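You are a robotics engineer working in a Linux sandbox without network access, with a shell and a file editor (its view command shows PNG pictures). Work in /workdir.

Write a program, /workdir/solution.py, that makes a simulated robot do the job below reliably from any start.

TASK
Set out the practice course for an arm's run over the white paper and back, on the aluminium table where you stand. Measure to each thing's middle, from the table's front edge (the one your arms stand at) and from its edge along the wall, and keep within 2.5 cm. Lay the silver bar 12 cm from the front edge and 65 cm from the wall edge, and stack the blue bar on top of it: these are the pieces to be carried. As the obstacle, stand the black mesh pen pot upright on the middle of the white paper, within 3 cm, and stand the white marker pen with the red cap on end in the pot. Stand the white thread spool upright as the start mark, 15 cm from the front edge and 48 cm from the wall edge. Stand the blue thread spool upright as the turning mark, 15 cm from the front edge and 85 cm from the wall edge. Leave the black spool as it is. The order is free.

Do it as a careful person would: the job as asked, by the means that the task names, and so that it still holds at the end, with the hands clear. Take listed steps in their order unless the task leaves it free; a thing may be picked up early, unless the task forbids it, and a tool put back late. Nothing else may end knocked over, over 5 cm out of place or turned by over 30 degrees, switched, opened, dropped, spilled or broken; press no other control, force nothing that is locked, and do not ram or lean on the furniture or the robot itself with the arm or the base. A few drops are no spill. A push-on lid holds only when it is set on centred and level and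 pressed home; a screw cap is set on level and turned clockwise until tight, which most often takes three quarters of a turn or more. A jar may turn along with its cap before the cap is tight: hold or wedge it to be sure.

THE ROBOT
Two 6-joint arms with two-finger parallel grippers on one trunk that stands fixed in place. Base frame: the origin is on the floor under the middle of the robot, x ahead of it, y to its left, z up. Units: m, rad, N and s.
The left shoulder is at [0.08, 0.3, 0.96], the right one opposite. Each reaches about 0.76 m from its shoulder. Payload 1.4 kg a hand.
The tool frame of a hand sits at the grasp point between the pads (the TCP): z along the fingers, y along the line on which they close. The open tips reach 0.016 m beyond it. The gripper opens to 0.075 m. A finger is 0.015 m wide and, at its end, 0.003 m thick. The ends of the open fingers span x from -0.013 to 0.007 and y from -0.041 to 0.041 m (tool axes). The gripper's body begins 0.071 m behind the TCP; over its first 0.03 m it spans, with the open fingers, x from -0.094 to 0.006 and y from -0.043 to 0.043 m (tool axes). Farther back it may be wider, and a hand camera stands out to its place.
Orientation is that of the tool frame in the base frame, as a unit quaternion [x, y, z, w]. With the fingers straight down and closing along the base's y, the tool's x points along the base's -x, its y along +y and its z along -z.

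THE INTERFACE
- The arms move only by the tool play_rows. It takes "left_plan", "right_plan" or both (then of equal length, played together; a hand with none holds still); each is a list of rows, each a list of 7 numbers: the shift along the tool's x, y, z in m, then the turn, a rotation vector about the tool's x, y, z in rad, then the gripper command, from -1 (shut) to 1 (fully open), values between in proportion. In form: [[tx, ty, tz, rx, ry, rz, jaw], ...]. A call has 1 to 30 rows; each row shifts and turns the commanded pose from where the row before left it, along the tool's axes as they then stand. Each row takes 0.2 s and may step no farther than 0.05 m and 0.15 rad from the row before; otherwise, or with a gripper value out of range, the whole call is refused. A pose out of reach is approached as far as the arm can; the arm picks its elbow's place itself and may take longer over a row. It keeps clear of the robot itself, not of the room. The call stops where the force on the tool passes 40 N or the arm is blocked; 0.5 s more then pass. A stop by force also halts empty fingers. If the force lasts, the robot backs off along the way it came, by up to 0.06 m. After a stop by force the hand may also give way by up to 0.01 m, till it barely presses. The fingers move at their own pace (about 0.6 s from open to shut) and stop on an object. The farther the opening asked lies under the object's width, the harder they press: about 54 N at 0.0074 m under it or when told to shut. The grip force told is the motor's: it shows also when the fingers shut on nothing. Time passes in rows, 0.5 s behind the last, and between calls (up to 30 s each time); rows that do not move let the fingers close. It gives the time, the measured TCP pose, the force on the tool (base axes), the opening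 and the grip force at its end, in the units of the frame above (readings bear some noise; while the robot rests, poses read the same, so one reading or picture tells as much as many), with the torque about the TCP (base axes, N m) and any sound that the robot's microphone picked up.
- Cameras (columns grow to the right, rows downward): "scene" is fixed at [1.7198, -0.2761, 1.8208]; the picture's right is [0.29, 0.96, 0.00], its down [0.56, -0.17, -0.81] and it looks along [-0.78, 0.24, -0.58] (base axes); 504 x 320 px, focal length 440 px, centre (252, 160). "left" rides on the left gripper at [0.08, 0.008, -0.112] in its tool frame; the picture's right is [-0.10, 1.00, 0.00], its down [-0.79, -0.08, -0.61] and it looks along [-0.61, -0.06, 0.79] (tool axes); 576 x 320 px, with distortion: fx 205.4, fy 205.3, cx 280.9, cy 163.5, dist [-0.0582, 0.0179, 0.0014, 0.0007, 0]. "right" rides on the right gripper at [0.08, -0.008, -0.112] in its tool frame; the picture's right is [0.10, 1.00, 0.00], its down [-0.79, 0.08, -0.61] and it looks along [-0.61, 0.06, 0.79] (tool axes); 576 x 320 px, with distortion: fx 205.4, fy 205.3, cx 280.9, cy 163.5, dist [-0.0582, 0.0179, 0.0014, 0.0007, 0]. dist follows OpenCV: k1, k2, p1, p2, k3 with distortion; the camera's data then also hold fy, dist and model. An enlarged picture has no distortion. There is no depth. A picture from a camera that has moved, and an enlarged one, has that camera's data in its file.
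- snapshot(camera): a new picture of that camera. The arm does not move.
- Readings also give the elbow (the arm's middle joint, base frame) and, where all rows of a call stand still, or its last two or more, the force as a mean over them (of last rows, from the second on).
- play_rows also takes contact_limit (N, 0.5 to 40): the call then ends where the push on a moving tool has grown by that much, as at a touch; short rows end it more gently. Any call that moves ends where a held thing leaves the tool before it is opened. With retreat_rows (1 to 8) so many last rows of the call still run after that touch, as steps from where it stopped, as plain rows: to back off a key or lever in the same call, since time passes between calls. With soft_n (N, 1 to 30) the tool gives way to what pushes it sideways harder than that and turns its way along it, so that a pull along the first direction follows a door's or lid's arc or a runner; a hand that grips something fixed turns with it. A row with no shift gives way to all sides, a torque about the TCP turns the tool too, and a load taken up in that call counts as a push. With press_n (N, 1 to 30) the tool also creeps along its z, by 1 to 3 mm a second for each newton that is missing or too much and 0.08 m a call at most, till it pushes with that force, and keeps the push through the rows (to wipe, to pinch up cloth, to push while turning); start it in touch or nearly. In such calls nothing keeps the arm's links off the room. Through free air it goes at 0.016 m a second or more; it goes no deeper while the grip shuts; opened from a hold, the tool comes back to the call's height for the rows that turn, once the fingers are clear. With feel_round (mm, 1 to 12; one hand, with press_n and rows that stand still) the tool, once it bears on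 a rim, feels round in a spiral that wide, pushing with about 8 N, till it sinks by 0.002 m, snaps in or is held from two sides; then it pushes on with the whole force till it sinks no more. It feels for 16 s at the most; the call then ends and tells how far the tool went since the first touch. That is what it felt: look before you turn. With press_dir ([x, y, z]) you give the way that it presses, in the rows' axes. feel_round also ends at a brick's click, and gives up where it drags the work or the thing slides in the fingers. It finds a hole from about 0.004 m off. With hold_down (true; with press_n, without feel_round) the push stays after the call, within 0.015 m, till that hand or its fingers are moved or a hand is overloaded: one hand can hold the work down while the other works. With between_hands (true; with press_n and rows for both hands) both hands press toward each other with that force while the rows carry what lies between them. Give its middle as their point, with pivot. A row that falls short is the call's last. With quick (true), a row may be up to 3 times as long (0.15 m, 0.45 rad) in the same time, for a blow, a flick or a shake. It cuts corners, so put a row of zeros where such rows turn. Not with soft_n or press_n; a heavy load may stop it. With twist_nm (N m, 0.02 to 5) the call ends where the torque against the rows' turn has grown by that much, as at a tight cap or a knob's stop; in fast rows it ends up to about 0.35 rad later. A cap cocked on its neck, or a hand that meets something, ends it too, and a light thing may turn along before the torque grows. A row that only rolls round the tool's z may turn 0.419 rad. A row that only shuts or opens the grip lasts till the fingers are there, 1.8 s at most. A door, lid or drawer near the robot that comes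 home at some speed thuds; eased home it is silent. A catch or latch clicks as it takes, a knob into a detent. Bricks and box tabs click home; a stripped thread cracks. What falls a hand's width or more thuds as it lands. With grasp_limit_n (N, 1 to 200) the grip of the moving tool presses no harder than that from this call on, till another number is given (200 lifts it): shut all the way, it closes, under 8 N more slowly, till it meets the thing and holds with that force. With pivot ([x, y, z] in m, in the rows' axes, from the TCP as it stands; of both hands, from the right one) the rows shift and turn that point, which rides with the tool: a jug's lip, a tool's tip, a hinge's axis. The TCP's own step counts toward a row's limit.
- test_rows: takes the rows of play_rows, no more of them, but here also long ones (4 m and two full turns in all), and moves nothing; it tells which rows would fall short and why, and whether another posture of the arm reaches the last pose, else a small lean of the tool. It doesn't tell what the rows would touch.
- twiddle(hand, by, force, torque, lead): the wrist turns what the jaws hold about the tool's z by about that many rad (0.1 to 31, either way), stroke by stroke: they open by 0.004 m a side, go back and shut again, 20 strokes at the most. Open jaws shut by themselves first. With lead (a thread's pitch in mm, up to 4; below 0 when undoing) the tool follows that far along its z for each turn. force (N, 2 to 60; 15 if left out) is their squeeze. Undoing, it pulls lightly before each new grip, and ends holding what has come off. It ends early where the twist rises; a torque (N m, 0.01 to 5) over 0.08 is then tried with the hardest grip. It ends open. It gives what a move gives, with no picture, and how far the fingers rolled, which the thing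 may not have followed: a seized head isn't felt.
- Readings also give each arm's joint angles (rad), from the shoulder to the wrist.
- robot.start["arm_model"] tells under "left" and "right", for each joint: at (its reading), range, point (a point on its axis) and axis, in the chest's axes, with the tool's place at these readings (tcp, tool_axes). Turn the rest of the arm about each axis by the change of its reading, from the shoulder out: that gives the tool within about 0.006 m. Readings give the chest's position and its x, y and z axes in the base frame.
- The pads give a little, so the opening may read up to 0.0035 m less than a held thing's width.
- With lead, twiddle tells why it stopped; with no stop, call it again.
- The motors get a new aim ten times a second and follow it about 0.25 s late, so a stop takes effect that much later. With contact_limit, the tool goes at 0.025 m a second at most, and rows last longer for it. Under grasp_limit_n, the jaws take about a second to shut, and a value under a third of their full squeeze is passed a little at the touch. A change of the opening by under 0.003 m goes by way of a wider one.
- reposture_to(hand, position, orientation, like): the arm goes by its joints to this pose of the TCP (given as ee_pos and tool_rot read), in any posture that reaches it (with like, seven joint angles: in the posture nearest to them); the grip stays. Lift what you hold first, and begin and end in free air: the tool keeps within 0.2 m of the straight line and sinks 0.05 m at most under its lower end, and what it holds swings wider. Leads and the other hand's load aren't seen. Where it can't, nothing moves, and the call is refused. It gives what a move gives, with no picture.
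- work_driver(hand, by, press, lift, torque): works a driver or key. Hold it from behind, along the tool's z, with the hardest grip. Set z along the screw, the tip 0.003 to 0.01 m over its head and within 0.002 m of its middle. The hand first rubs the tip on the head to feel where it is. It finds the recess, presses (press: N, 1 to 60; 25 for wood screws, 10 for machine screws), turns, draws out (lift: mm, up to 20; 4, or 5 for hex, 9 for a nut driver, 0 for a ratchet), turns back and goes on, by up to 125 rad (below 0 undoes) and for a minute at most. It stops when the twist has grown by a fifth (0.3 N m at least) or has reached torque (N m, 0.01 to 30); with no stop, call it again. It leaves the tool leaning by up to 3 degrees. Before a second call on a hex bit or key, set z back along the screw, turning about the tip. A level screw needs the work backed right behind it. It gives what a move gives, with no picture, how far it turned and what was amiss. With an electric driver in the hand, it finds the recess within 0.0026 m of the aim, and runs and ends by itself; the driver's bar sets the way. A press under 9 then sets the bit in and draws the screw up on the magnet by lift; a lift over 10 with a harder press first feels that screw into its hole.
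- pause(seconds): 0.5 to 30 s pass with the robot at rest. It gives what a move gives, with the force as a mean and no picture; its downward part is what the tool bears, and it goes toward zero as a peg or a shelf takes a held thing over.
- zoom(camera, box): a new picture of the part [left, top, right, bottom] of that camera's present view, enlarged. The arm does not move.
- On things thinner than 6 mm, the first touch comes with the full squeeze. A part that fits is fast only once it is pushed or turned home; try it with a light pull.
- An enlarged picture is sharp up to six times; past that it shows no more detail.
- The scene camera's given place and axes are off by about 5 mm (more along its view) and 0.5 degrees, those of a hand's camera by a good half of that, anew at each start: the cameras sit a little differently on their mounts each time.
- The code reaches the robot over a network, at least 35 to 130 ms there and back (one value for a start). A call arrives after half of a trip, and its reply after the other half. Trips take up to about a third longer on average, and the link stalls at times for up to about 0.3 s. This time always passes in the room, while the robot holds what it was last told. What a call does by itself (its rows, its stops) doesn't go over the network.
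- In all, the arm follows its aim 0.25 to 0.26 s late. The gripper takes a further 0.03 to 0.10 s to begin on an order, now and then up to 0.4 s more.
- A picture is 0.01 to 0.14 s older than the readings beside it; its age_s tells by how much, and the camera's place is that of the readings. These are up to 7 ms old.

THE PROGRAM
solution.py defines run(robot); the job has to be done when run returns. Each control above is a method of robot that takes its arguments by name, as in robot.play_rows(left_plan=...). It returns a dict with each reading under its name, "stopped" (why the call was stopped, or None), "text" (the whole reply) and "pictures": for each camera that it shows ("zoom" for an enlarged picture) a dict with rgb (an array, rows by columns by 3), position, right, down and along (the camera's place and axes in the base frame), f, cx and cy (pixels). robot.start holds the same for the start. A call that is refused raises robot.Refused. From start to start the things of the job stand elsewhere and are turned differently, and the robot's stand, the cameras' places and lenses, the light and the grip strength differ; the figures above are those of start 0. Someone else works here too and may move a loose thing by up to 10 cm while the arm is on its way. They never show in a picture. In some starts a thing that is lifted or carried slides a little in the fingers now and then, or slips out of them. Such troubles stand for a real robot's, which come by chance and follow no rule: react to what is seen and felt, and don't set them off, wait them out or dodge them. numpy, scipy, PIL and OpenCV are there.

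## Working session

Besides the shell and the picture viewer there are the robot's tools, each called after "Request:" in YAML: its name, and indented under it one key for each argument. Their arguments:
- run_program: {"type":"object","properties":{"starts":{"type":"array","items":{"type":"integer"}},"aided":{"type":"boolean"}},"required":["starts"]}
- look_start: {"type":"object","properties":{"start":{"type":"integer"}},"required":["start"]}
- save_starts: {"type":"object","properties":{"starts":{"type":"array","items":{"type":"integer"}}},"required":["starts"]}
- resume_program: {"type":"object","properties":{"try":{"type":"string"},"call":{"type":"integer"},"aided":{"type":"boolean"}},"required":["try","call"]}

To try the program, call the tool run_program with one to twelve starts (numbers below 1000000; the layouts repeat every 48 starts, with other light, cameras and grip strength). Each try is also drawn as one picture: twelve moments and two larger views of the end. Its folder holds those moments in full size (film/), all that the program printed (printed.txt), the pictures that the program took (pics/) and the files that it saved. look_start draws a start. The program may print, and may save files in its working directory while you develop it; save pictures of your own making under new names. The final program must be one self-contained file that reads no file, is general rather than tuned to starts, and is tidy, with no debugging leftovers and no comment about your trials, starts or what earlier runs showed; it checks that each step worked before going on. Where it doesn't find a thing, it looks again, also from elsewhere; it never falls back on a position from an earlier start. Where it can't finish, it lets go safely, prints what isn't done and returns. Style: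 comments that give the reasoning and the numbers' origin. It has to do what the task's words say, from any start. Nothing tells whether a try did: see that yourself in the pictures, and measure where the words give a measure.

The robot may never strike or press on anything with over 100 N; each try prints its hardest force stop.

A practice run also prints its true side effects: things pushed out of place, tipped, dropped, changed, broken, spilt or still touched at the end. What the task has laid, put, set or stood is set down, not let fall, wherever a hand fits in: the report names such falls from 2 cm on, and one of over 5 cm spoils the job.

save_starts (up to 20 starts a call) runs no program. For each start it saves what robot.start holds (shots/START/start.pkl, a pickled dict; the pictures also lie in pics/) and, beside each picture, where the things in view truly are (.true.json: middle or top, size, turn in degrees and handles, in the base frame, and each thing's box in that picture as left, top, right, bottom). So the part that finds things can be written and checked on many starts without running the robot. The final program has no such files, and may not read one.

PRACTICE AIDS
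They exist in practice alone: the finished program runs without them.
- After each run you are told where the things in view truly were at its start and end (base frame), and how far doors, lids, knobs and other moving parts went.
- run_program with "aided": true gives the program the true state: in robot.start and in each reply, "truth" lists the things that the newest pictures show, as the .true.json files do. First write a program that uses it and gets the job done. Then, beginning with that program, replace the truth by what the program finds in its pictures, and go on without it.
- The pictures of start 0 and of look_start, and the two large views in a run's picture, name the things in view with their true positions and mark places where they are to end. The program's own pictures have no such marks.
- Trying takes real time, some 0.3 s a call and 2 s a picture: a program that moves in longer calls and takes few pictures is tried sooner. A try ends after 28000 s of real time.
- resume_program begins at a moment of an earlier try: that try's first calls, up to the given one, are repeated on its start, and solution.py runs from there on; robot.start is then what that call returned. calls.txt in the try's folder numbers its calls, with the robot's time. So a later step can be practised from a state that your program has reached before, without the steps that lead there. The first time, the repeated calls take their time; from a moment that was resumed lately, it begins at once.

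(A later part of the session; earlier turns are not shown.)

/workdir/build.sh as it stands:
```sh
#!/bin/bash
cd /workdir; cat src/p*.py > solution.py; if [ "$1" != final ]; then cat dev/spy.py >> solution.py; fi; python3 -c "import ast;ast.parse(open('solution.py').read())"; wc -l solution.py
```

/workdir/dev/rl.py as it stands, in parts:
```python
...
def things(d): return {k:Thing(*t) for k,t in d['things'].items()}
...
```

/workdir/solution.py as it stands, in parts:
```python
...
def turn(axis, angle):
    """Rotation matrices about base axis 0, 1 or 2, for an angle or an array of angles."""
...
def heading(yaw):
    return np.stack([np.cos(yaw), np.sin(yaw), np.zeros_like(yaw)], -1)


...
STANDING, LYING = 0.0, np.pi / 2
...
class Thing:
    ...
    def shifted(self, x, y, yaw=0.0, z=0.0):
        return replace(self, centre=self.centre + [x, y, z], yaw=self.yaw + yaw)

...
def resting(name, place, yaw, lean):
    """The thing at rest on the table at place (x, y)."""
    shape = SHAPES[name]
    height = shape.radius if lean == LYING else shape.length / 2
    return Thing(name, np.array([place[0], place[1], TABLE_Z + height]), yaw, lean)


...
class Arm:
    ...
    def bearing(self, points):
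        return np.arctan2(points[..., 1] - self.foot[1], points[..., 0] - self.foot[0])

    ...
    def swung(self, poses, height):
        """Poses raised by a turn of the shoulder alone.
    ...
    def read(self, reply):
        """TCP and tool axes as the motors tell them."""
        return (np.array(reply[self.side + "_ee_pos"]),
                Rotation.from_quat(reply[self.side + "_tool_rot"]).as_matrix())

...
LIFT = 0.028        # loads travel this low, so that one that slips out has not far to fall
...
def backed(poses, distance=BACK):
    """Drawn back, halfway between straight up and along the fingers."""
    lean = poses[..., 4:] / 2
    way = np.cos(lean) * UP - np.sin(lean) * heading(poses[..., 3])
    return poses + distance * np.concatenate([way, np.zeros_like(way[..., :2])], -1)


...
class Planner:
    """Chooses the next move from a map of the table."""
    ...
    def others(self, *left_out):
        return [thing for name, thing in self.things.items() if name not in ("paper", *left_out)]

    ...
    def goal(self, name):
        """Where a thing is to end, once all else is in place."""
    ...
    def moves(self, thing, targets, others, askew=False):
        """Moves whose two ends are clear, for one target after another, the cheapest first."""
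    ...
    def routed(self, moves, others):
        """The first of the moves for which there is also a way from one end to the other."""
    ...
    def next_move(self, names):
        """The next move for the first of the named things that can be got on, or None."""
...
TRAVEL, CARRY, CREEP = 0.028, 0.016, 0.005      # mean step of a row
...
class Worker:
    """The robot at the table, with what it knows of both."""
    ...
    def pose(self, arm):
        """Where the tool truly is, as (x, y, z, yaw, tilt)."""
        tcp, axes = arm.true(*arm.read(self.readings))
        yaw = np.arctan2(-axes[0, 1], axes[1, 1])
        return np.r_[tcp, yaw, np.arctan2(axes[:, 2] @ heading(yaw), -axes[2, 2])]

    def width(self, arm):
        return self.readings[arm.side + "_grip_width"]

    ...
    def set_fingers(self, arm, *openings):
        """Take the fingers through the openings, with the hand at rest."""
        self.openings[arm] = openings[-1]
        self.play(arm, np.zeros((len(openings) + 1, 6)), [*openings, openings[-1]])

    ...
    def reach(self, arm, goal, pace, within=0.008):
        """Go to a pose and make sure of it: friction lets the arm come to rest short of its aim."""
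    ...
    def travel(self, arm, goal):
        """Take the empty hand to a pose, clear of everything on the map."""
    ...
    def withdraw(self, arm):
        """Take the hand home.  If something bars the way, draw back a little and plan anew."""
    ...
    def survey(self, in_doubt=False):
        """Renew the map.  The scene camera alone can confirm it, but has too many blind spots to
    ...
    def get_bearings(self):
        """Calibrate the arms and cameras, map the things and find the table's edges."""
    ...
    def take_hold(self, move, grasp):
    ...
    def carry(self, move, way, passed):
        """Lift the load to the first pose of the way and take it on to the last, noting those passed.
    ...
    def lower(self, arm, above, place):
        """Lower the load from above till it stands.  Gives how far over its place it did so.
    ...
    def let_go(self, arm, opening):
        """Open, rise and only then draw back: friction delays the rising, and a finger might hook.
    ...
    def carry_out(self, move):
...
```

```bash
cd /workdir; cat src/p2_vision.py
```

```text
# ---------------------------------------------------------------------------- pictures

# The step across an outline that counts as a full match, for each colour cue.
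FULL_CONTRAST = {"red": 0.2, "blue": 0.15, "navy": 0.2, "dark": 0.35, "paper": 0.12, "any": 0.12}

# Convex pieces of the gripper, in tool axes, measured in enlarged scene pictures.  A finger is a
# three-cornered plate; its corners are (x, thickness outward from its inner face, z).
FINGER = np.array([(x, y * thick, z) for x, z, thick in (
    (0.0076, 0.016, 0.003), (-0.005, 0.016, 0.003), (-0.047, -0.035, 0.013),
    (0.0076, -0.071, 0.029), (-0.094, -0.05, 0.029), (-0.094, -0.071, 0.029)) for y in (0, 1)])
PALM = grid((-0.094, 0.008), (-0.05, 0.05), (-0.11, -0.058))
BEHIND_PALM = [grid((-0.08, 0), (-0.035, 0.035), (-0.2, -0.1)),         # the gripper's motor
               grid((-0.14, -0.08), (-0.035, 0.035), (-0.225, -0.13)),  # the wrist's motor
               grid((0, 0.1), (-0.02, 0.02), (-0.135, -0.105))]         # the camera on its stalk


def fingers(opening):
    return [(FINGER + [0, opening / 2, 0]) * [1, side, 1] for side in (-1, 1)]


def arm_pieces(arm, readings):
    """Convex pieces that enclose an arm and its hand."""
    tcp, axes = arm.true(*arm.read(readings))
    joints = arm.links(arm.inverse(tcp, axes)[0])
    hand = [*fingers(readings[arm.side + "_grip_width"]), PALM, *BEHIND_PALM]
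    links = [np.vstack([cuboid(0.07, 0.07, 0.07) + end for end in link])
             for link in zip(joints, joints[1:])]
    return [piece @ axes.T + tcp for piece in hand] + links


def sample(image, pixels):
    """Interpolated values of an image at an array of (column, row) pairs."""
    flat = pixels.reshape(-1, 2).astype(np.float32)
    padded = np.resize(flat, (len(flat) // 1024 + 1, 1024, 2))    # remap wants a 2-D block
    values = cv2.remap(image, padded, None, cv2.INTER_LINEAR, borderMode=cv2.BORDER_REPLICATE)
    return values.reshape(-1, *image.shape[2:])[:len(flat)].reshape(
        pixels.shape[:-1] + image.shape[2:])


def outline(corners, eye, count):
    """Evenly spaced points on a convex solid's outline as seen from eye, with its tangents."""
    rays = corners - eye
    ahead = unit(rays.mean(0))
    across = unit(np.cross(ahead, np.eye(3)[np.abs(ahead).argmin()]))
    flat = rays @ np.stack([across, np.cross(ahead, across)], 1) / (rays @ ahead)[:, None]
    hull = cv2.convexHull(flat.astype(np.float32), returnPoints=False)[:, 0]
    hull = np.r_[hull, hull[0]]
    walked = np.r_[0, np.cumsum(np.linalg.norm(np.diff(flat[hull], axis=0), axis=1))]
    stops = (np.arange(count) + 0.5) / count * walked[-1]
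    side = np.searchsorted(walked, stops) - 1
    share = (stops - walked[side]) / (walked[side + 1] - walked[side])
    along = corners[hull[side + 1]] - corners[hull[side]]
    return corners[hull[side]] + share[:, None] * along, unit(along)


class View:
    """A picture with its camera.  place and axes are the best known; given holds the told ones."""

    def __init__(self, picture):
        self.rgb = np.asarray(picture["rgb"], np.float32)
        self.size = np.array(self.rgb.shape[1::-1])
        axes = np.stack([picture["right"], picture["down"], picture["along"]], 1)
        self.given = np.array(picture["position"], float), Rotation.from_matrix(axes).as_matrix()
        self.place, self.axes = self.given
        self.focal = np.array([picture["f"], picture.get("fy", picture["f"])])
        self.middle = np.array([picture["cx"], picture["cy"]])
        self.distortion = picture.get("dist")
        self.blind = np.zeros(self.rgb.shape[:2], np.uint8)
        self.cues = {}

    def cue(self, name, blur=0.7):
        """A map of how red, blue, dark or paper-like the picture is.

        All are ratios, so that exposure drops out, and only their steps are used, so that a
        colour cast drops out too.  12 grey levels are added to calm the grain in the dark.
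        """
        if (name, blur) not in self.cues and blur > 0.7:
            self.cues[name, blur] = cv2.GaussianBlur(self.cue(name), (0, 0), blur)
        elif (name, blur) not in self.cues:
            image = cv2.GaussianBlur(self.rgb, (0, 0), 0.7) + 12
            red, green, blue = image.transpose(2, 0, 1)
            if name == "red":       # orange and yellow have far more green than blue
                values = np.maximum(red - green - np.abs(green - blue), 0) / (red + green)
            elif name == "blue":
                values = np.maximum((blue - red) / (blue + red), -0.05)
            elif name == "navy":    # blue where it is lit, black where it is not
                values = self.cue("blue") + 0.4 * self.cue("dark")
            elif name == "dark":
                values = -np.log(red + green + blue)
            elif name == "paper":   # lighter than the table, and bluer even than its glare
                values = 2 * np.log(blue / green) + 0.5 * np.log(green)
            else:
                values = np.log(image) / np.sqrt(3, dtype=np.float32)
            self.cues[name, blur] = values
        return self.cues[name, blur]

    def contrast(self, name, inside, outside, blur=0.7):
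        """The step of a cue from pixels inside an outline to pixels outside; 1 is a full match."""
        step = sample(self.cue(name, blur), inside) - sample(self.cue(name, blur), outside)
        return (np.linalg.norm(step, axis=-1) if name == "any" else step) / FULL_CONTRAST[name]

    def match(self, name, pixels, normals, hidden, blur):
        """How well outlines, one to a row, lie on steps of a cue: about 1 where they do."""
        step = self.contrast(name, pixels - 1.6 * blur * normals, pixels + 1.6 * blur * normals, blur)
        return np.where(self.clear(pixels, hidden), np.tanh(step) + 0.1 * step.clip(0, 4), 0.2).mean(1)

    def pixels(self, points, place=None, axes=None):
        if place is None:
            place, axes = self.place, self.axes
        local = (points - place) @ axes
        flat = local[..., :2] / np.maximum(local[..., 2:], 1e-3)
        if self.distortion is not None:     # OpenCV's model, held steady outside the picture
            k1, k2, p1, p2, k3 = self.distortion
            x, y = flat[..., 0], flat[..., 1]
            r2 = np.minimum(x * x + y * y, 4)
            gain = 1 + r2 * (k1 + r2 * (k2 + r2 * k3))
            flat = np.stack([x * gain + 2 * p1 * x * y + p2 * (r2 + 2 * x * x),
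                             y * gain + p1 * (r2 + 2 * y * y) + 2 * p2 * x * y], -1)
        return flat * self.focal + self.middle

    def in_front(self, points):
        return ((points - self.place) @ self.axes[:, 2]).min() > 0.015

    def clear(self, pixels, hidden):
        """Whether pixels lie in the picture and are not marked in hidden."""
        return ((pixels > 1) & (pixels < self.size - 2)).all(-1) & (sample(hidden, pixels) == 0)

    def cover(self, mask, corners, grow):
        """Mark a convex solid in mask, with grow pixels to spare."""
        if self.in_front(corners):
            hull = cv2.convexHull(np.clip(self.pixels(corners), -3000, 3000).astype(np.float32))
            hull = np.round(hull).astype(np.int32)
            cv2.fillConvexPoly(mask, hull, 1)
            cv2.polylines(mask, [hull], True, 1, 2 * grow + 1)

    def hidden_by(self, others, behind=None):
        """Mask of the pixels that are blind or show other things (those before behind, if given)."""
        mask = self.blind.copy()
        for other in others:
            nearer = behind is None or behind.name == "paper" or (
                np.linalg.norm(other.centre - self.place) < np.linalg.norm(behind.centre - self.place))
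            if nearer and other.name != "paper":
                self.cover(mask, other.corners(), 1)
        return mask

    def traced(self, corners, count):
        """Points on a solid's outline, their pixels and the outward normals there."""
        points, tangents = outline(corners, self.place, count)
        pixels = self.pixels(points)
        normals = unit(self.pixels(points + 1e-4 * tangents) - pixels)[:, ::-1] * [1, -1]
        normals *= np.sign(((pixels - pixels.mean(0)) * normals).sum())
        return points, pixels, normals


class HandView(View):
    """A hand camera's picture, with the readings that it was taken at."""

    def __init__(self, picture, arm, reply):
        super().__init__(picture)
        self.arm = arm
        self.tcp, tool = arm.read(reply)
        self.angles = arm.inverse(self.tcp, tool)[0]
        self.mounted = tool.T @ (self.place - self.tcp), tool.T @ self.axes
        # The mount is up to 3 mm off, which is 6 pixels at the fingers.
        for piece in fingers(reply[arm.side + "_grip_width"]) + [PALM]:
            self.cover(self.blind, piece @ tool.T + self.tcp, 6)
        self.place, self.axes = self.camera(arm.offsets, arm.shift, arm.mount)

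    def camera(self, offsets, shift, mount):
        """The camera's place and axes, if the arm has these errors."""
        tcp, tool = self.arm.forward(self.angles + offsets)
        return (tcp + shift + tool @ (self.mounted[0] + mount[3:]),
                tool @ rotation(mount[:3]) @ self.mounted[1])


def tiles(view):
    """Boxes of the scene picture that cover the workplace, enlarged to about 1.4 mm a pixel."""
    points = grid(np.arange(0.25, 0.92, 0.03), np.arange(-0.52, 0.86, 0.03), (TABLE_Z, TABLE_Z + 0.12))
    pixels = view.pixels(points)
    pixels = pixels[view.clear(pixels, view.blind)]
    depth = np.mean((points - view.place) @ view.axes[:, 2])
    size = view.size / min(6, depth / view.focal[0] / 0.0014)
    low, high, overlap = pixels.min(0), pixels.max(0), 0.12 * size
    counts = np.ceil((high - low - overlap) / (size - overlap)).astype(int)
    corners = grid(*map(np.linspace, low, high - size, counts)).clip(0, view.size - size)
    return [np.r_[corner, corner + size].tolist() for corner in corners
            if (abs(pixels - corner - size / 2) < (size - overlap) / 2).all(1).any()]


def stitch(pictures):
    """One picture from equally enlarged ones.  Their exposures differ, so the seams are faded."""
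    middles = np.array([[p["cx"], p["cy"]] for p in pictures])
    middle = middles.max(0)
    height, width = pictures[0]["rgb"].shape[:2]
    size = tuple(np.ceil(middle - middles.min(0) + [width, height]).astype(int))
    rows, columns = np.ogrid[:height, :width]
    fade = (np.minimum(rows + 1, height - rows).clip(0, 30)
            * np.minimum(columns + 1, width - columns).clip(0, 30))[..., None]
    total = 0
    for picture, own in zip(pictures, middles):
        scale = pictures[0]["f"] / picture["f"]
        weighed = np.dstack([picture["rgb"] * fade, fade]).astype(np.float32)
        total = total + cv2.warpAffine(weighed, np.c_[scale * np.eye(2), middle - scale * own], size)
    view = View({**pictures[0], "cx": middle[0], "cy": middle[1],
                 "rgb": total[..., :3] / np.maximum(total[..., 3:], 1e-3)})
    view.blind = cv2.dilate((total[..., 3] < 0.5).astype(np.uint8), np.ones((13, 13), np.uint8))
    return view


# ---------------------------------------------------------------------------- finding things

@dataclass
class Edges:
    """Edges found for a thing's outline: its points (own axes), and pixels and normals seen."""
    points: np.ndarray
    pixels: np.ndarray
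    normals: np.ndarray
    support: float      # share of the visible outline that has an edge right at it
    visible: float      # share of the outline that is in view

    def misfit(self, view, thing, place=None, axes=None):
        """How many pixels each edge lies off the outline."""
        points = self.points @ thing.axes.T + thing.centre
        return ((view.pixels(points, place, axes) - self.pixels) * self.normals).sum(1)


def find_edges(view, thing, hidden, reach):
    """Seek the thing's edges across its expected outline, up to reach pixels either way."""
    found, supports, visibles = [(np.zeros((0, 3)), np.zeros((0, 2)), np.zeros((0, 2)))], [], []
    for cue, corners, count in thing.parts():
        if not view.in_front(corners):
            visibles.append(0.0)
            continue
        points, pixels, normals = view.traced(corners, count)
        # A camera's error changes an outline's size by up to 3 %, which counts on large ones.
        slack = 0.015 * np.ptp(pixels, axis=0).clip(0, 200).mean()
        steps = np.arange(-reach - slack, reach + slack, 0.5)
        across = normals[:, None]
        line = pixels[:, None] + steps[:, None] * across
        strength = view.contrast(cue, line - across, line + across)
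        best = (strength.clip(0, 3) * np.exp(-0.5 * (steps / steps[0]) ** 2)).argmax(1)
        best = best.clip(1, len(steps) - 2)
        rows = np.arange(count)
        for _ in range(2):      # the nearness weight must not pull the edge off its crest
            best += np.sign(strength[rows, best + 1] - strength[rows, best - 1]).astype(int) * (
                np.maximum(strength[rows, best + 1], strength[rows, best - 1]) > strength[rows, best])
            best = best.clip(1, len(steps) - 2)
        before, peak, after = (strength[rows, best + i] for i in (-1, 0, 1))
        offset = steps[best] + (0.25 * (after - before)
                                / np.maximum(2 * peak - before - after, 1e-6)).clip(-0.5, 0.5)
        edge = pixels + offset[:, None] * normals
        visible = view.clear(pixels, hidden) & view.clear(edge + normals, hidden)
        good = visible & (peak > 0.3) & (peak >= np.maximum(before, after))
        found.append(((points[good] - thing.centre) @ thing.axes, edge[good], normals[good]))
        visibles.append(visible.mean())
        supports.append((good & (np.abs(offset) < 1.5 + slack)).mean())
    return Edges(*map(np.vstack, zip(*found)), sum(supports) / max(sum(visibles), 1e-6),
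                 float(np.mean(visibles)))


@dataclass
class Fit:
    """A thing as fitted to pictures."""
    thing: Thing
    support: float      # share of the visible outline that has an edge right at it
    visible: float      # how much outline is in view: 1 for each picture that shows all of it

    @property
    def trust(self):
        """From 0 to 1; a thing that is mostly hidden is trusted less."""
        return self.support * min(1.0, self.visible / 0.5)

    @property
    def evidence(self):
        """For choosing among fits: by chance alone, edges support up to half of an outline."""
        return self.visible * (self.support - 0.5)


def slide(views, masks, thing, reaches):
    """Slide and turn a thing till its outline lies on the edges found within so many pixels."""
    # The weak pull on the step holds whatever the pictures leave free, like a spool's yaw.
    # A lone hand camera may be a few millimetres too high or low, so the height gives a little.
    spread = np.array([0.02, 0.02, 0.3, 0.003 if isinstance(views[0], HandView) else 1e-5])
    for reach in reaches:
        found = [find_edges(view, thing, mask, reach) for view, mask in zip(views, masks)]
        seen = [(view, edges) for view, edges in zip(views, found) if len(edges.points) >= 10]
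        if not seen:
            break

        def residuals(scaled):
            moved = thing.shifted(*scaled * spread)
            return np.concatenate([edges.misfit(view, moved) for view, edges in seen] + [scaled])

        fit = least_squares(residuals, np.zeros(4), loss="cauchy", f_scale=max(0.8, reach / 4))
        thing = thing.shifted(*fit.x * spread)
    visible = sum(edges.visible for edges in found)
    return Fit(thing, sum(edges.support * edges.visible for edges in found) / max(visible, 1e-6), visible)


def refine(views, thing, others):
    """The best fit near a thing's supposed place.  A wide search comes second, as it can stray."""
    masks = [view.hidden_by(others, thing) for view in views]
    near = slide(views, masks, thing, (4, 3, 3))
    if near.support > 0.9:
        return near
    return max(near, slide(views, masks, thing, (9, 6, 4, 3, 3)), key=lambda fit: fit.support)


def search(view, name, hidden, area):
    """Try a thing at all places that area admits, in all its rests; give the best few."""
    shape = SHAPES[name]
    spacing, blur, turn_step = (0.008, 4, 4 * DEG) if name == "paper" else (0.004, 1.5, 7.5 * DEG)
    places = grid(np.arange(0.2, 0.95, spacing), np.arange(-0.6, 0.8, spacing), [TABLE_Z])
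    places = places[area(places)]
    places = places[view.clear(view.pixels(places), view.blind * 0) & ((places - view.place) @ view.axes[:, 2] > 0.05)]
    if len(places) == 0:
        return []
    # Skip the places where the thing's first part would not stand out from its surroundings.
    cue, spot = shape.parts[0][:2]
    width = np.sort(np.ptp(spot, axis=0))[1] * view.focal[0] / np.linalg.norm(
        places.mean(0) - view.place)
    lively = view.cue(cue, round(width / 5, 1)) - view.cue(cue, round(width, 1))
    lively = (lively > 0.25 * FULL_CONTRAST[cue]).astype(np.uint8) * (view.blind == 0)
    # An outline changes little while the thing stays within a cell of 0.2 m.
    cells = np.floor(places / 0.2).astype(int) @ [1, 100, 0]
    shifts, tried = places * [1, 1, 0], []
    for lean in shape.rests:
        for yaw in np.arange(0, shape.period, turn_step) if lean or name == "paper" else [0.0]:
            parts = resting(name, (0, 0), yaw, lean).parts()
            likely = view.clear(view.pixels(shifts + parts[0][1].mean(0)), 1 - lively)
            for cell in np.unique(cells[likely]):
                batch = shifts[likely & (cells == cell)]
                score = 0
                for cue, corners, count in parts:
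                    points, _, normals = view.traced(corners + batch.mean(0), count // 2)
                    pixels = view.pixels(points + (batch - batch.mean(0))[:, None])
                    score = score + view.match(cue, pixels, normals, hidden, blur)
                tried.append((score.max(), resting(name, batch[score.argmax()], yaw, lean)))
    picks = []
    for _, thing in sorted(tried, key=lambda pair: -pair[0]):
        if len(picks) < 8 and not any(
                pick.lean == thing.lean and pick.away(thing) < 0.01
                and abs(wrap(pick.yaw - thing.yaw)) < 0.2 for pick in picks):
            picks.append(thing)
    return picks


def locate(views, name, others, expected, area):
    """Find a thing where it is expected, or else in area, if one is given.  None if it is not seen."""
    def fitted(guess, views=views):
        fit = refine(views, guess, others)
        if on_top(fit.thing):   # a single view tells no heights
            possible = len(views) > 1 or any(bears(other, fit.thing) for other in others)
        else:                   # two things cannot share a place: a like outline there is the other's
            possible = not any(fit.thing.away(other) < 0.7 * (guess.shape.radius + other.shape.radius)
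                               for other in others if "paper" not in (name, other.name) and not rides(other))
        # Seen from one side, a half-hidden standing thing can pass for a toppled one.
        return replace(fit, support=possible * fit.support - 0.1 * (guess.lean != guess.shape.rests[0]))

    fits = []
    if expected and expected.lean in expected.shape.rests:
        fit = fitted(expected)
        # A long thing's sides fit just as well when it has slid lengthwise; only its ends tell.
        for slid in (-0.02, 0.02) if expected.lying and fit.support < 0.85 else ():
            rival = fitted(expected.shifted(*slid * heading(expected.yaw)[:2]))
            fit = rival if rival.trust > fit.trust + 0.08 else fit
        if fit.trust >= 0.7:
            return fit.thing
        fits.append(fit)
    for view in views if area else ():
        found = [fitted(guess, [view]) for guess in search(view, name, view.hidden_by(others), area)]
        for fit in sorted((fit for fit in found if fit.trust > 0.5), key=lambda fit: -fit.evidence)[:3]:
            guess = resting(name, fit.thing.centre, fit.thing.yaw, fit.thing.lean)
            fits.append(fitted(guess))
            if name == "blue bar":      # it would look the same from here if it lay on the other bar
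                sight = view.place - guess.centre
                fits.append(fitted(replace(guess, centre=guess.centre + 2 * guess.shape.radius * sight / sight[2])))
    fits = [fit for fit in fits if area and fit.trust >= 0.58]
    return max(fits, key=lambda fit: fit.evidence).thing if fits else None


def marker_in_pot(view, pot):
    """The marker as it leans on the pot's rim, known by its cap, or None."""
    tried = []
    for yaw, lean, aside in grid(np.arange(0, 360, 10) * DEG, np.arange(5, 36, 6) * DEG, (-0.012, 0, 0.012)):
        marker = Thing("marker", pot.centre, yaw, lean)
        inside = np.sqrt((pot.shape.radius - 0.011) ** 2 - aside ** 2)
        at_rim = pot.centre + turn(2, yaw) @ [inside, aside, pot.shape.length / 2]
        over_middle = 0.092 / np.cos(lean) - marker.shape.length / 2    # the pot is 92 mm deep for it
        marker = replace(marker, centre=at_rim - over_middle * marker.axes[:, 2])
        cue, cap, count = marker.parts()[0]
        if view.in_front(cap):
            _, pixels, normals = view.traced(cap, count)
            tried.append((view.match(cue, pixels[None], normals, view.blind, 1.0)[0], marker))
    score, marker = max(tried, key=lambda pair: pair[0], default=(0, None))
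    return marker if score > 0.6 else None
```

```bash
cd /workdir; for r in 025_start221 026_start196 026_start208 025_start197 025_start201 026_start213 026_start200; do echo == $r; awk '/MOVE.* pot\(/{n++} n==1{print} /MAP/&&n==1{exit}' runs/$r/dbg.txt | grep -n "" | awk '/PEEK above/{f=1} f||/MOVE/||/gripped/' | cut -c1-170 | head -24; done
```

```text
== 025_start221
1:#265 MOVE 1s right pot(0.295,0.897) -> pot(0.358,0.644) tilt 60/64 way 3 h3
10:  #280 PEEK gripped off(ahead,side,up) [ 0.9 -1.2  2.1] {'yaw': 175.0, 'tilt': 1, 'foot_top_z': [0.85, 0.95]}
== 026_start196
1:#271 MOVE 0s right pot(0.415,0.922) -> pot(0.358,0.640) tilt 55/59 way 1 h3
9:  #285 PEEK gripped off(ahead,side,up) [ 1.5  0.5 -0.6] {'yaw': 178.0, 'tilt': 0, 'foot_top_z': [0.85, 0.948]}
15:  #297 PEEK above off(ahead,side,up) [ 4.  -3.3 -1.1] {'yaw': -150.0, 'tilt': 8, 'foot_top_z': [0.876, 0.986]}
16:  #298 r go [ 0.677 -0.035  0.969] y27 t61 err(ahead,side,up)[-0.6  1.6  0.4] [ 0.4 -0.3] F[-8.7 -4.3 -2.2] w5.3 g52  
17:  #299 r go [ 0.677 -0.035  0.959] y27 t60 err(ahead,side,up)[0.8 0.3 0.5] [0.  0.2] F[-12.4  -4.5  -2.5] w5.2 g52  
18:  #300 r go [ 0.677 -0.035  0.95 ] y27 t59 err(ahead,side,up)[0.4 0.9 3.3] [-0.   0.3] F[ 0.2 -0.8  0.3] w5.2 g52  
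19:  #301 r go [ 0.677 -0.035  0.943] y27 t59 err(ahead,side,up)[3.5 0.8 7.3] [-0.   1.4] F[-15.1  -6.7  -1.2] w5.2 g52  
20:  #302 r go [ 0.68  -0.033  0.956] y27 t60 err(ahead,side,up)[-0.1 -0.3 -4.9] [-0.  -0.5] F[-6.9 -3.5 -0.9] w5.2 g52  
21:  #302 LOWERED 1.7
22:  #303 PEEK lowered off(ahead,side,up) [ 4.4 -2.  -1.1] {'yaw': -150.0, 'tilt': 7, 'foot_top_z': [0.85, 0.957]}
23:  #304 r fingers 0.019 -> w19.5 grip 0.0 z0.9501 F[4.2 1.6 1.6]
24:  #305 r fingers 0.034 -> w33.4 grip 0.0 z0.9499 F[0.1 0.4 0.9]
25:  #306 r go [ 0.681 -0.034  0.978] y26 t62 err(ahead,side,up)[ -0.1   1.6 -20.2] [ 0.2 -2. ] F[ 0.8  0.2 -2.2] w33.4 g0  
26:  #307 r go [ 0.681 -0.034  0.978] y26 t62 err(ahead,side,up)[-0.2  0.3  2.8] [0.1 0.3] F[ 1.1  1.5 -1.8] w33.4 g0  
27:  #308 r go [ 0.647 -0.051  1.015] y26 t60 err(ahead,side,up)[2.4 1.2 5.9] [0.1 1.1] F[-4.2 -1.  -2.6] w33.4 g0  
28:  #309 r go [ 0.545 -0.096  1.048] y5 t50 err(ahead,side,up)[ 1.5 -1.8  3.4] [0.3 0.3] F[6.3 3.  2.4] w33.4 g0  
29:  #310 r go [ 0.168 -0.468  1.03 ] y-57 t15 err(ahead,side,up)[-7.5 -4.6  3.7] [-0.7  0.1] F[-0.9  1.4 -1.4] w33.4 g0  
30:  #311 r go [ 0.168 -0.468  1.03 ] y-57 t15 err(ahead,side,up)[-1.8 -1.4 -0.8] [-0.  -0.6] F[-3.1  1.4 -1.6] w33.4 g0  
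31:  #312 r fingers 0.075 -> w75.0 grip 0.1 z1.0292 F[-2.   0.7 -1.9]
32:  #319 l go [0.37 0.26 1.03] y-12 t15 err(ahead,side,up)[-2.2  1.6  1.9] [ 0.3 -0.1] F[-3.7  1.3 -2.3] w74.7 g0  
33:  #321 l go [0.43 0.31 1.03] y-58 t25 err(ahead,side,up)[ 3.8 -0.2  2.3] [-0.4  0.3] F[ 1.5 -0.7  0.8] w74.7 g0  
34:  #323 l go [0.52 0.17 1.03] y-18 t40 err(ahead,side,up)[-4.   1.8 -1. ] [-0.4 -0.6] F[-4.   2.  -1.9] w74.7 g0  
35:  #325 l go [0.39 0.12 1.03] y28 t25 err(ahead,side,up)[ 3.3 -3.  -0.9] [0.1 0.3] F[-2.8  3.4 -2.3] w74.7 g0  
36:  #327 l go [0.39 0.06 1.03] y-33 t24 err(ahead,side,up)[-1.4  1.1 -0.5] [ 0.7 -0.1] F[-3.4  4.1 -2.4] w74.7 g0  
== 026_start208
1:#262 MOVE 0s right pot(0.414,0.868) -> pot(0.361,0.637) tilt 68/72 way 1 h3
9:  #276 PEEK gripped off(ahead,side,up) [0.8 2.8 0.3] {'yaw': -179.0, 'tilt': 2, 'foot_top_z': [0.85, 0.951]}
16:  #289 PEEK above off(ahead,side,up) [ 5.1 -0.9 -8.3] {'yaw': -147.0, 'tilt': 7, 'foot_top_z': [0.869, 0.978]}
17:  #290 r go [0.633 0.125 0.973] y49 t73 err(ahead,side,up)[ 1.2  0.9 -3.7] [ 0.3 -0.3] F[3.8 2.  0. ] w1.8 g59  
18:  #291 r go [0.634 0.125 0.959] y49 t72 err(ahead,side,up)[0.4 0.8 2.6] [0.3 0.3] F[-2.2 -1.1 -0.3] w1.8 g59  
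19:  #292 r go [0.634 0.126 0.952] y49 t71 err(ahead,side,up)[ 1.8 -0.6  9.6] [0.1 1.3] F[-2.3 -1.5  0.3] w1.8 g59  
20:  #293 r go [0.635 0.126 0.969] y49 t73 err(ahead,side,up)[-0.2  0.3 -7. ] [-0.  -0.7] F[-3.3 -1.6 -0.4] w1.8 g58  
21:  #293 LOWERED 8.9
22:  #294 PEEK lowered off(ahead,side,up) [ 5.4 -0.4 -7.9] {'yaw': -146.0, 'tilt': 6, 'foot_top_z': [0.849, 0.957]}
23:  #295 r fingers 0.016 -> w16.4 grip 0.0 z0.9644 F[-1.7 -0.7 -1.2]
24:  #296 r fingers 0.034 -> w34.4 grip 0.0 z0.9644 F[-0.3  0.   0.4]
25:  #297 r go [0.635 0.127 0.992] y49 t75 err(ahead,side,up)[  0.8  -0.3 -17.6] [-0.2 -1.6] F[ 9.4  6.4 -0.2] w34.4 g0  
26:  #298 r go [0.635 0.127 0.992] y49 t75 err(ahead,side,up)[-0.1 -0.1  4.2] [-0.1  0.5] F[ 7.1  3.9 -0.1] w34.4 g0  
27:  #299 r go [0.606 0.094 1.025] y49 t73 err(ahead,side,up)[1.4 2.6 5.1] [0.1 0.8] F[7.2 6.3 0.5] w34.4 g0  
28:  #300 r go [ 0.168 -0.468  1.03 ] y-57 t15 err(ahead,side,up)[ 4.4 -1.5  1. ] [0.2 0.1] F[-2.2  3.  -5.5] w34.4 g0  
29:  #301 r fingers 0.075 -> w74.4 grip 0.0 z1.0310 F[ 0.  -0.2  0.3]
30:  #308 l go [0.37 0.26 1.03] y-12 t15 err(ahead,side,up)[-3.8 -1.3  1.2] [ 0.5 -0.1] F[-3.3  0.4 -1.2] w75.1 g0  
31:  #310 l go [0.43 0.31 1.03] y-58 t25 err(ahead,side,up)[4.7 0.5 1.7] [-0.6  0.1] F[-2.  -1.  -2.3] w75.1 g0  
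32:  #312 l go [0.52 0.17 1.03] y-18 t40 err(ahead,side,up)[-3.5  1.8 -0.6] [-0.4 -0.7] F[-4.8  1.8 -2.2] w75.1 g0  
33:  #314 l go [0.39 0.12 1.03] y28 t25 err(ahead,side,up)[ 2.9 -2.7 -3.2] [0.4 0.5] F[-2.3  2.4 -2.3] w75.1 g0  
34:  #316 l go [0.39 0.06 1.03] y-33 t24 err(ahead,side,up)[-1.4  0.3  1.7] [ 0.7 -0.5] F[-2.9  3.7 -2.6] w75.1 g0  
35:  #318 l go [0.168 0.468 1.03 ] y57 t15 err(ahead,side,up)[-0.2 -5.3 -4. ] [-0.7 -0.6] F[ 1.3 -1.2 -1.7] w75.1 g0  
36:  #319 r go [ 0.37 -0.26  1.03] y12 t15 err(ahead,side,up)[-1.9 -1.   2. ] [-0.4  0. ] F[-1.6  0.4 -0.2] w74.4 g0  
37:  #321 r go [ 0.43 -0.31  1.03] y58 t25 err(ahead,side,up)[2.2 0.8 0.6] [0.5 0. ] F[-4.7  1.  -3. ] w74.4 g0  
== 025_start197
1:#296 MOVE 1s right pot(0.335,0.854) -> pot(0.357,0.639) tilt 50/54 way 1 h3
11:  #312 PEEK gripped off(ahead,side,up) [ 0.4  3.6 -0.4] {'yaw': -180.0, 'tilt': 0, 'foot_top_z': [0.85, 0.949]}
17:  #324 PEEK above off(ahead,side,up) [-1.   1.8 -3.4] {'yaw': -162.0, 'tilt': 7, 'foot_top_z': [0.871, 0.978]}
18:  #325 r go [0.642 0.035 0.96 ] y27 t55 err(ahead,side,up)[0.7 1.5 2.8] [-0.   0.4] F[-7.3 -5.8 -2.1] w5.6 g53  
19:  #326 r go [0.642 0.035 0.953] y27 t55 err(ahead,side,up)[ 0.6  0.8 -0.9] [0.2 0.2] F[7.7 5.2 1.3] w5.6 g53  
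20:  #327 r go [0.642 0.035 0.942] y27 t54 err(ahead,side,up)[1.  0.3 5.8] [0.1 0.5] F[-6.1 -4.9 -0.3] w5.6 g53  
21:  #328 r go [0.642 0.035 0.938] y27 t53 err(ahead,side,up)[4.  0.  9.6] [0.1 1.5] F[-8.1 -5.5 -0.6] w5.6 g53  
22:  #329 r go [0.646 0.037 0.958] y27 t56 err(ahead,side,up)[ 2.3  1.  -8.6] [ 0.  -0.2] F[8.8 6.1 3.1] w5.6 g53  
23:  #329 LOWERED 2.8
24:  #330 PEEK lowered off(ahead,side,up) [-1.1  2.1 -3.4] {'yaw': -162.0, 'tilt': 6, 'foot_top_z': [0.85, 0.956]}
25:  #331 r fingers 0.020 -> w20.0 grip 0.0 z0.9458 F[-3.7 -1.6 -2.3]
26:  #332 r fingers 0.034 -> w34.1 grip 0.1 z0.9462 F[ 0.  -1.3  0.5]
27:  #333 r go [0.645 0.037 0.974] y27 t57 err(ahead,side,up)[ -1.4  -1.  -14.9] [-0.2 -1.6] F[-2.6 -1.2 -3. ] w34.1 g0  
28:  #334 r go [0.645 0.037 0.974] y27 t57 err(ahead,side,up)[1.2 0.1 1.6] [-0.1  0.2] F[-5.2 -3.4 -2.2] w34.1 g0  
29:  #335 r go [0.614 0.021 1.013] y27 t55 err(ahead,side,up)[-0.4 -2.1  1.9] [-0.1  0.2] F[7.3 4.5 0.5] w34.1 g0  
30:  #336 r go [ 0.52  -0.047  1.044] y5 t45 err(ahead,side,up)[2.6 2.  4.8] [0.5 1. ] F[5.4 4.7 2.7] w34.1 g0  
31:  #337 r go [ 0.168 -0.468  1.03 ] y-57 t15 err(ahead,side,up)[-5.2 -4.1  2.3] [-0.3 -0.1] F[ 0.6  3.2 -3.3] w34.1 g0  
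32:  #338 r fingers 0.075 -> w74.6 grip 0.1 z1.0327 F[-0.5  1.6 -2.5]
33:#344 MAP 0s paper(0.350,0.641) black s(0.289,0.245) blue sp(0.134,0.908) blue ba(0.124,0.650,-0,top) silver (0.125,0.646,-180) marker(0.123,0.178,23) white s(0.154,0.4
== 025_start201
1:#306 MOVE 1s right pot(0.391,0.879) -> pot(0.359,0.643) tilt 65/69 way 1 h3
10:  #324 PEEK gripped off(ahead,side,up) [ 1.9  0.7 -1.3] {'yaw': 113.0, 'tilt': 1, 'foot_top_z': [0.85, 0.949]}
16:  #339 PEEK above off(ahead,side,up) [ 6.2 -1.1 -4.1] {'yaw': 152.0, 'tilt': 9, 'foot_top_z': [0.869, 0.979]}
17:  #340 r go [0.63  0.128 0.969] y49 t70 err(ahead,side,up)[2.1 0.1 6.3] [0.2 0.3] F[2.4 0.7 0.2] w3.1 g51  
18:  #341 r go [0.631 0.128 0.965] y49 t70 err(ahead,side,up)[ 2.2  0.3 -3.7] [-0.   0.5] F[ 1.7 -0.5  0.1] w3.1 g51  
19:  #342 r go [0.631 0.128 0.951] y49 t69 err(ahead,side,up)[1.  0.9 8.9] [-0.   1.1] F[1.2 1.6 0.4] w3.1 g51  
20:  #343 r go [0.631 0.129 0.961] y49 t70 err(ahead,side,up)[ 0.5 -0.1  0.1] [0.  0.3] F[5.2 3.8 2. ] w3.1 g51  
21:  #343 LOWERED 7.8
22:  #344 PEEK lowered off(ahead,side,up) [ 6.5 -0.4 -5.9] {'yaw': 152.0, 'tilt': 8, 'foot_top_z': [0.85, 0.958]}
23:  #345 r fingers 0.017 -> w17.6 grip 0.0 z0.9618 F[-1.5 -1.3  0. ]
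24:  #346 r fingers 0.034 -> w33.2 grip 0.1 z0.9614 F[-4.1 -3.7 -0.2]
25:  #347 r go [0.63  0.129 0.989] y49 t72 err(ahead,side,up)[ -0.3   0.3 -21.6] [ 0.2 -2. ] F[-2.5 -1.4 -3.9] w33.2 g0  
26:  #348 r go [0.63  0.129 0.989] y49 t72 err(ahead,side,up)[0.2 0.2 5.5] [-0.   0.6] F[-7.4 -5.4 -2.8] w33.2 g0  
27:  #349 r go [0.63  0.129 0.989] y49 t72 err(ahead,side,up)[-0.3  0.1  6.5] [-0.1  0.4] F[ 3.3  1.4 -0.5] w33.2 g0  
28:  #350 r go [0.63  0.129 0.989] y49 t72 err(ahead,side,up)[ 0.  -0.9  5.5] [-0.1  0.6] F[5.5 4.  1. ] w33.2 g0  
29:  #351 r go [0.603 0.097 1.023] y49 t70 err(ahead,side,up)[ 4.2  2.4 -7.3] [ 0.2 -0.3] F[8.  6.1 1. ] w33.2 g0  
30:  #352 r go [0.603 0.097 1.023] y49 t70 err(ahead,side,up)[-0.3  0.5  1.4] [-0.  0.] F[ 5.   3.5 -1. ] w33.2 g0  
31:  #353 r go [0.511 0.01  1.051] y21 t57 err(ahead,side,up)[ 2.  -2.6  3.5] [0.2 0.8] F[4.8 3.2 0.9] w33.2 g0  
32:  #354 r go [ 0.168 -0.468  1.03 ] y-57 t15 err(ahead,side,up)[-2.4 -5.8  1.8] [-0.2 -0.5] F[-0.7  1.9 -2.9] w33.2 g0  
33:  #355 r fingers 0.075 -> w74.7 grip 0.0 z1.0320 F[-0.4 -0.1 -0.7]
34:#364 MAP 0s paper(0.361,0.647) black s(0.288,0.250) blue sp(0.154,0.914) blue ba(0.127,0.645,1,top) silver (0.123,0.645,-179) marker(0.120,0.326,23) white s(0.145,0.47
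== 026_start213
1:#268 MOVE 1s right pot(0.384,0.937) -> pot(0.360,0.644) tilt 60/64 way 1 h3
10:  #283 PEEK gripped off(ahead,side,up) [ 2.  -3.7 -1.3] {'yaw': 80.0, 'tilt': 1, 'foot_top_z': [0.85, 0.949]}
15:  #294 PEEK above off(ahead,side,up) [ 3.9 -3.8 -4.9] {'yaw': 105.0, 'tilt': 5, 'foot_top_z': [0.87, 0.976]}
16:  #295 r go [0.68  0.014 0.969] y30 t65 err(ahead,side,up)[0.3 0.3 6.1] [0.1 0.5] F[-2.5 -1.2 -0.8] w2.5 g59  
17:  #296 r go [0.68  0.014 0.965] y30 t65 err(ahead,side,up)[1.5 0.5 0. ] [-0.   0.3] F[-2.4 -1.2 -0.1] w2.5 g59  
18:  #297 r go [0.68  0.014 0.955] y30 t64 err(ahead,side,up)[0.5 0.4 2.2] [0.2 0.3] F[-0.1  0.2  1.5] w2.5 g59  
19:  #298 r go [0.68  0.014 0.947] y30 t64 err(ahead,side,up)[2.  0.7 9.5] [0.2 1.3] F[0.8 0.8 1.5] w2.5 g59  
20:  #299 r go [0.682 0.016 0.963] y30 t65 err(ahead,side,up)[ 0.2  0.6 -5.9] [ 0.  -0.6] F[3.3 1.5 0.3] w2.5 g59  
21:  #299 LOWERED 4.0
22:  #300 PEEK lowered off(ahead,side,up) [ 3.4 -3.3 -4.5] {'yaw': 105.0, 'tilt': 4, 'foot_top_z': [0.849, 0.954]}
23:  #301 r fingers 0.017 -> w16.6 grip 0.0 z0.9571 F[-1.4 -0.7  0.9]
24:  #302 r fingers 0.034 -> w33.9 grip 0.0 z0.9571 F[-2.1 -1.1  0.4]
25:  #303 r go [0.682 0.015 0.985] y30 t67 err(ahead,side,up)[  0.4   0.2 -21.2] [ 0.1 -1.6] F[ 1.1  0.2 -2.2] w33.9 g0  
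26:  #304 r go [0.682 0.015 0.985] y30 t67 err(ahead,side,up)[-0.  -0.3  3.6] [-0.2  0.2] F[ 0.5  0.3 -2. ] w33.9 g0  
27:  #305 r go [ 0.648 -0.005  1.02 ] y30 t65 err(ahead,side,up)[1.6 1.3 5.4] [-0.1  1.2] F[ 3.6  1.7 -0.4] w33.9 g0  
28:  #306 r go [ 0.545 -0.063  1.052] y7 t54 err(ahead,side,up)[ 1.3 -0.8  1.7] [ 0.5 -0.1] F[4.  1.4 1. ] w33.9 g0  
29:  #307 r go [ 0.168 -0.468  1.03 ] y-57 t15 err(ahead,side,up)[-4.6 -3.1 -1.3] [-0.4  0.2] F[-0.6  2.4 -3.6] w33.9 g0  
30:  #308 r fingers 0.075 -> w74.8 grip 0.0 z1.0292 F[ 1.3  0.6 -0.9]
31:#314 MAP 0s paper(0.357,0.648) black s(0.289,0.250) blue sp(0.154,1.071) blue ba(0.123,0.649,179,top) silver (0.122,0.648,-180) marker(0.150,0.330,-46) white s(0.149,0
== 026_start200
1:#444 MOVE 1s right pot(0.289,0.923) -> pot(0.359,0.641) tilt 65/69 way 1 h3
8:  #460 PEEK gripped off(ahead,side,up) [ 3.9  1.  -0.8] {'yaw': 3.0, 'tilt': 2, 'foot_top_z': [0.85, 0.951]}
14:  #475 PEEK above off(ahead,side,up) [ 3.9 -3.3 -2.5] {'yaw': 38.0, 'tilt': 6, 'foot_top_z': [0.873, 0.98]}
15:  #476 r go [0.63  0.123 0.97 ] y49 t70 err(ahead,side,up)[ 0.6  2.  -3.3] [ 0.3 -0.4] F[ 2.1  1.4 -0.3] w3.5 g60  
16:  #477 r go [0.63  0.123 0.957] y49 t69 err(ahead,side,up)[-0.5  0.9  1.8] [-0.1  0.1] F[ 2.   1.  -0.2] w3.5 g61  
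17:  #478 r go [0.63  0.123 0.949] y49 t69 err(ahead,side,up)[ 1.4 -1.2  6.3] [-0.3  1. ] F[-14.1  -9.4  -1.6] w2.2 g60  
18:  #479 r go [0.63  0.123 0.945] y49 t68 err(ahead,side,up)[ 2.8 -0.5 10. ] [-0.1  1.7] F[-3.9 -2.5  0.9] w2.2 g60  
19:  #480 r go [0.632 0.125 0.966] y49 t71 err(ahead,side,up)[  0.1   0.3 -11. ] [ 0.2 -1.5] F[-6.7 -5.3 -1.1] w2.2 g60  
20:  #480 LOWERED 2.5
21:  #481 PEEK lowered off(ahead,side,up) [ 2.5 -1.9 -3.6] {'yaw': 34.0, 'tilt': 3, 'foot_top_z': [0.849, 0.953]}
22:  #482 r fingers 0.016 -> w16.5 grip 0.1 z0.9553 F[-1.6 -1.4  0.2]
23:  #483 r fingers 0.034 -> w34.4 grip 0.0 z0.9553 F[-3.8 -1.9 -0.3]
24:  #484 r go [0.632 0.125 0.983] y49 t72 err(ahead,side,up)[ -0.2  -0.2 -17.3] [ 0.  -1.5] F[ 7.3  4.1 -0.2] w34.4 g0  
25:  #485 r go [0.632 0.125 0.983] y49 t72 err(ahead,side,up)[-0.8  1.1  3.2] [0.  0.5] F[-7.6 -4.4 -2.6] w34.4 g0  
26:  #486 r go [0.604 0.093 1.017] y49 t70 err(ahead,side,up)[1.9 1.3 5.1] [0.1 1. ] F[6.9 4.1 0.3] w34.4 g0  
27:  #487 r go [0.513 0.009 1.049] y21 t57 err(ahead,side,up)[ 2.1 -2.5  2.1] [ 0.1 -0.1] F[4.4 2.8 0.5] w34.4 g0  
28:  #488 r go [ 0.168 -0.468  1.03 ] y-57 t15 err(ahead,side,up)[-2.6 -4.2 -0.2] [-0.   0.2] F[-0.5  1.8 -2.5] w34.4 g0  
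29:  #489 r fingers 0.075 -> w74.2 grip 0.1 z1.0300 F[ 0.1  1.6 -1.8]
30:#498 MAP 0s paper(0.350,0.638) black s(0.288,0.246) blue sp(0.136,1.040) blue ba(0.128,0.648,-0,top) silver (0.125,0.649,-180) marker(0.110,0.295,-45) white s(0.146,0.
```

```bash
cd /workdir; cat > dev/exp_pot6.py <<'EOF'

# ======== experiment: where in letting go is the pot kicked?
def _st(w,arm=None):
    T={t['name']:t for t in w.robot.snapshot(camera=arm.side if arm else 'scene')['truth']}
    if arm and not {'pen pot','sheet of paper'}<=set(T): return _st(w)
    p=T.get('pen pot',{}); q=T['sheet of paper']
    return np.array(p.get('centre',[0,0,0])),p.get('tilt',90),np.array(q['centre'])
def _job(self,names):
    for _ in range(6):
        move=self.planner.next_move(names)
        if not move: break
        try: self.carry_out(move)
        except Hitch as h: print('#hitch',h)
        self.withdraw(move.arm); self.survey()
def _cycles(self,n):
    P=self.planner; s=_st(self); bias=(self.things['pot'].centre-s[0])*[1,1,0]; left,right=self.arms; home=s[2].copy(); last=None
    if s[1]>20 or np.linalg.norm(bias)>.015: print('#skip'); return
    f=lambda v:'(%d,%d)'%tuple((1000*v@R)[:2].round())
    for k in range(n):
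        pot=self.things['pot']=resting('pot',s[0]+bias,0.,STANDING); others=P.others('pot'); P.failed=[]
        move=None
        for arms in ([right],[left]):
            P.arms=arms; goal=resting('pot',s[2]+bias,0.,STANDING)
            move=P.routed(P.moves(pot,[goal]+[goal.shifted(*-d*heading(arms[0].bearing(goal.centre))[:2]) for d in(.01,.025,.04)],others),others)
            if move: break
        if not move: print('#out of reach'); break
        arm=move.arm; R=turn(2,move.place[3]); up=(0,.003,.006)[k%3]; u=np.r_[0,0,up,0,0]
        try:
            if last and last is not arm: self.withdraw(last)
            last=arm; self.openings[arm]=.034
            self.travel(arm,backed(move.grasp)); self.take_hold(move,move.grasp+u)
            self.carry(move,[arm.swung(move.grasp+u,LIFT),move.above+u-np.r_[.03*heading(move.place[3]-.8),0,0],move.above+u],[])
            low=self.lower(arm,move.above+u,move.place+u)
        except Hitch as h:
            print('#hitch',h); self.let_go(arm,.034); s=_st(self)
            if s[1]>20: print('toppled otherwise'); break
            continue
        S=[_st(self,arm)]; h0=self.pose(arm); w0=self.width(arm)
        steps=self.width(arm)+0.0035*np.array([1,1,1,1,2,2,3,3,4,4]); self.set_fingers(arm,*steps); S.append(_st(self,arm))
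        self.set_fingers(arm,.034); S.append(_st(self,arm)); pose=self.pose(arm)
        with suppress(Hitch): self.reach(arm,arm.swung(pose,LIFT),2*CREEP,within=.005)
        S.append(_st(self,arm))
        with suppress(Hitch): self.reach(arm,backed(pose),CARRY)
        S.append(_st(self,arm)); s=S[-1]
        ev=np.linalg.norm((s[0]-S[0][0])[:2])>.012+.001*S[0][1] or s[1]>5
        print(f"#CYC {k} {arm.side[0]}{np.degrees(move.grasp[4]):.0f}/{np.degrees(move.place[4]):.0f} up{1000*up:.0f} w{1000*w0:.1f} low{1000*low:.0f} pot@{f(S[0][0]-h0[:3])}z{1000*(S[0][0][2]+.049-h0[2]):.0f} t{S[0][1]} sink{1000*(pose-h0)[2]:.0f} "+' '.join(f"{n}{f(b[0]-a[0])}t{b[1]}p{f(b[2]-a[2])}" for n,a,b in zip(('cage','open','rise','back'),S,S[1:]))+(' KICK' if ev else ''))
        if s[1]>20: print('toppled'); break
    if last: self.withdraw(last)
def _work(self):
    self.get_bearings(); self.planner=Planner(self.arms,self.table,self.things)
    _job(self,['silver bar'])
    _cycles(self,12)
Worker.work=_work; _W['m']=None
_peek=lambda *a:None
EOF
./build.sh; cat dev/exp_pot6.py >> solution.py; python3 -c "import ast;ast.parse(open('solution.py').read())"
```

```text
1858 solution.py
```

```bash
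cd /workdir; sed -i "s/_job(self,\['silver bar'\])/_job(self,['silver bar','pot'])/" dev/exp_pot6.py; ./build.sh; cat dev/exp_pot6.py >> solution.py; python3 -c "import ast;ast.parse(open('solution.py').read())"
```

```text
1858 solution.py
```

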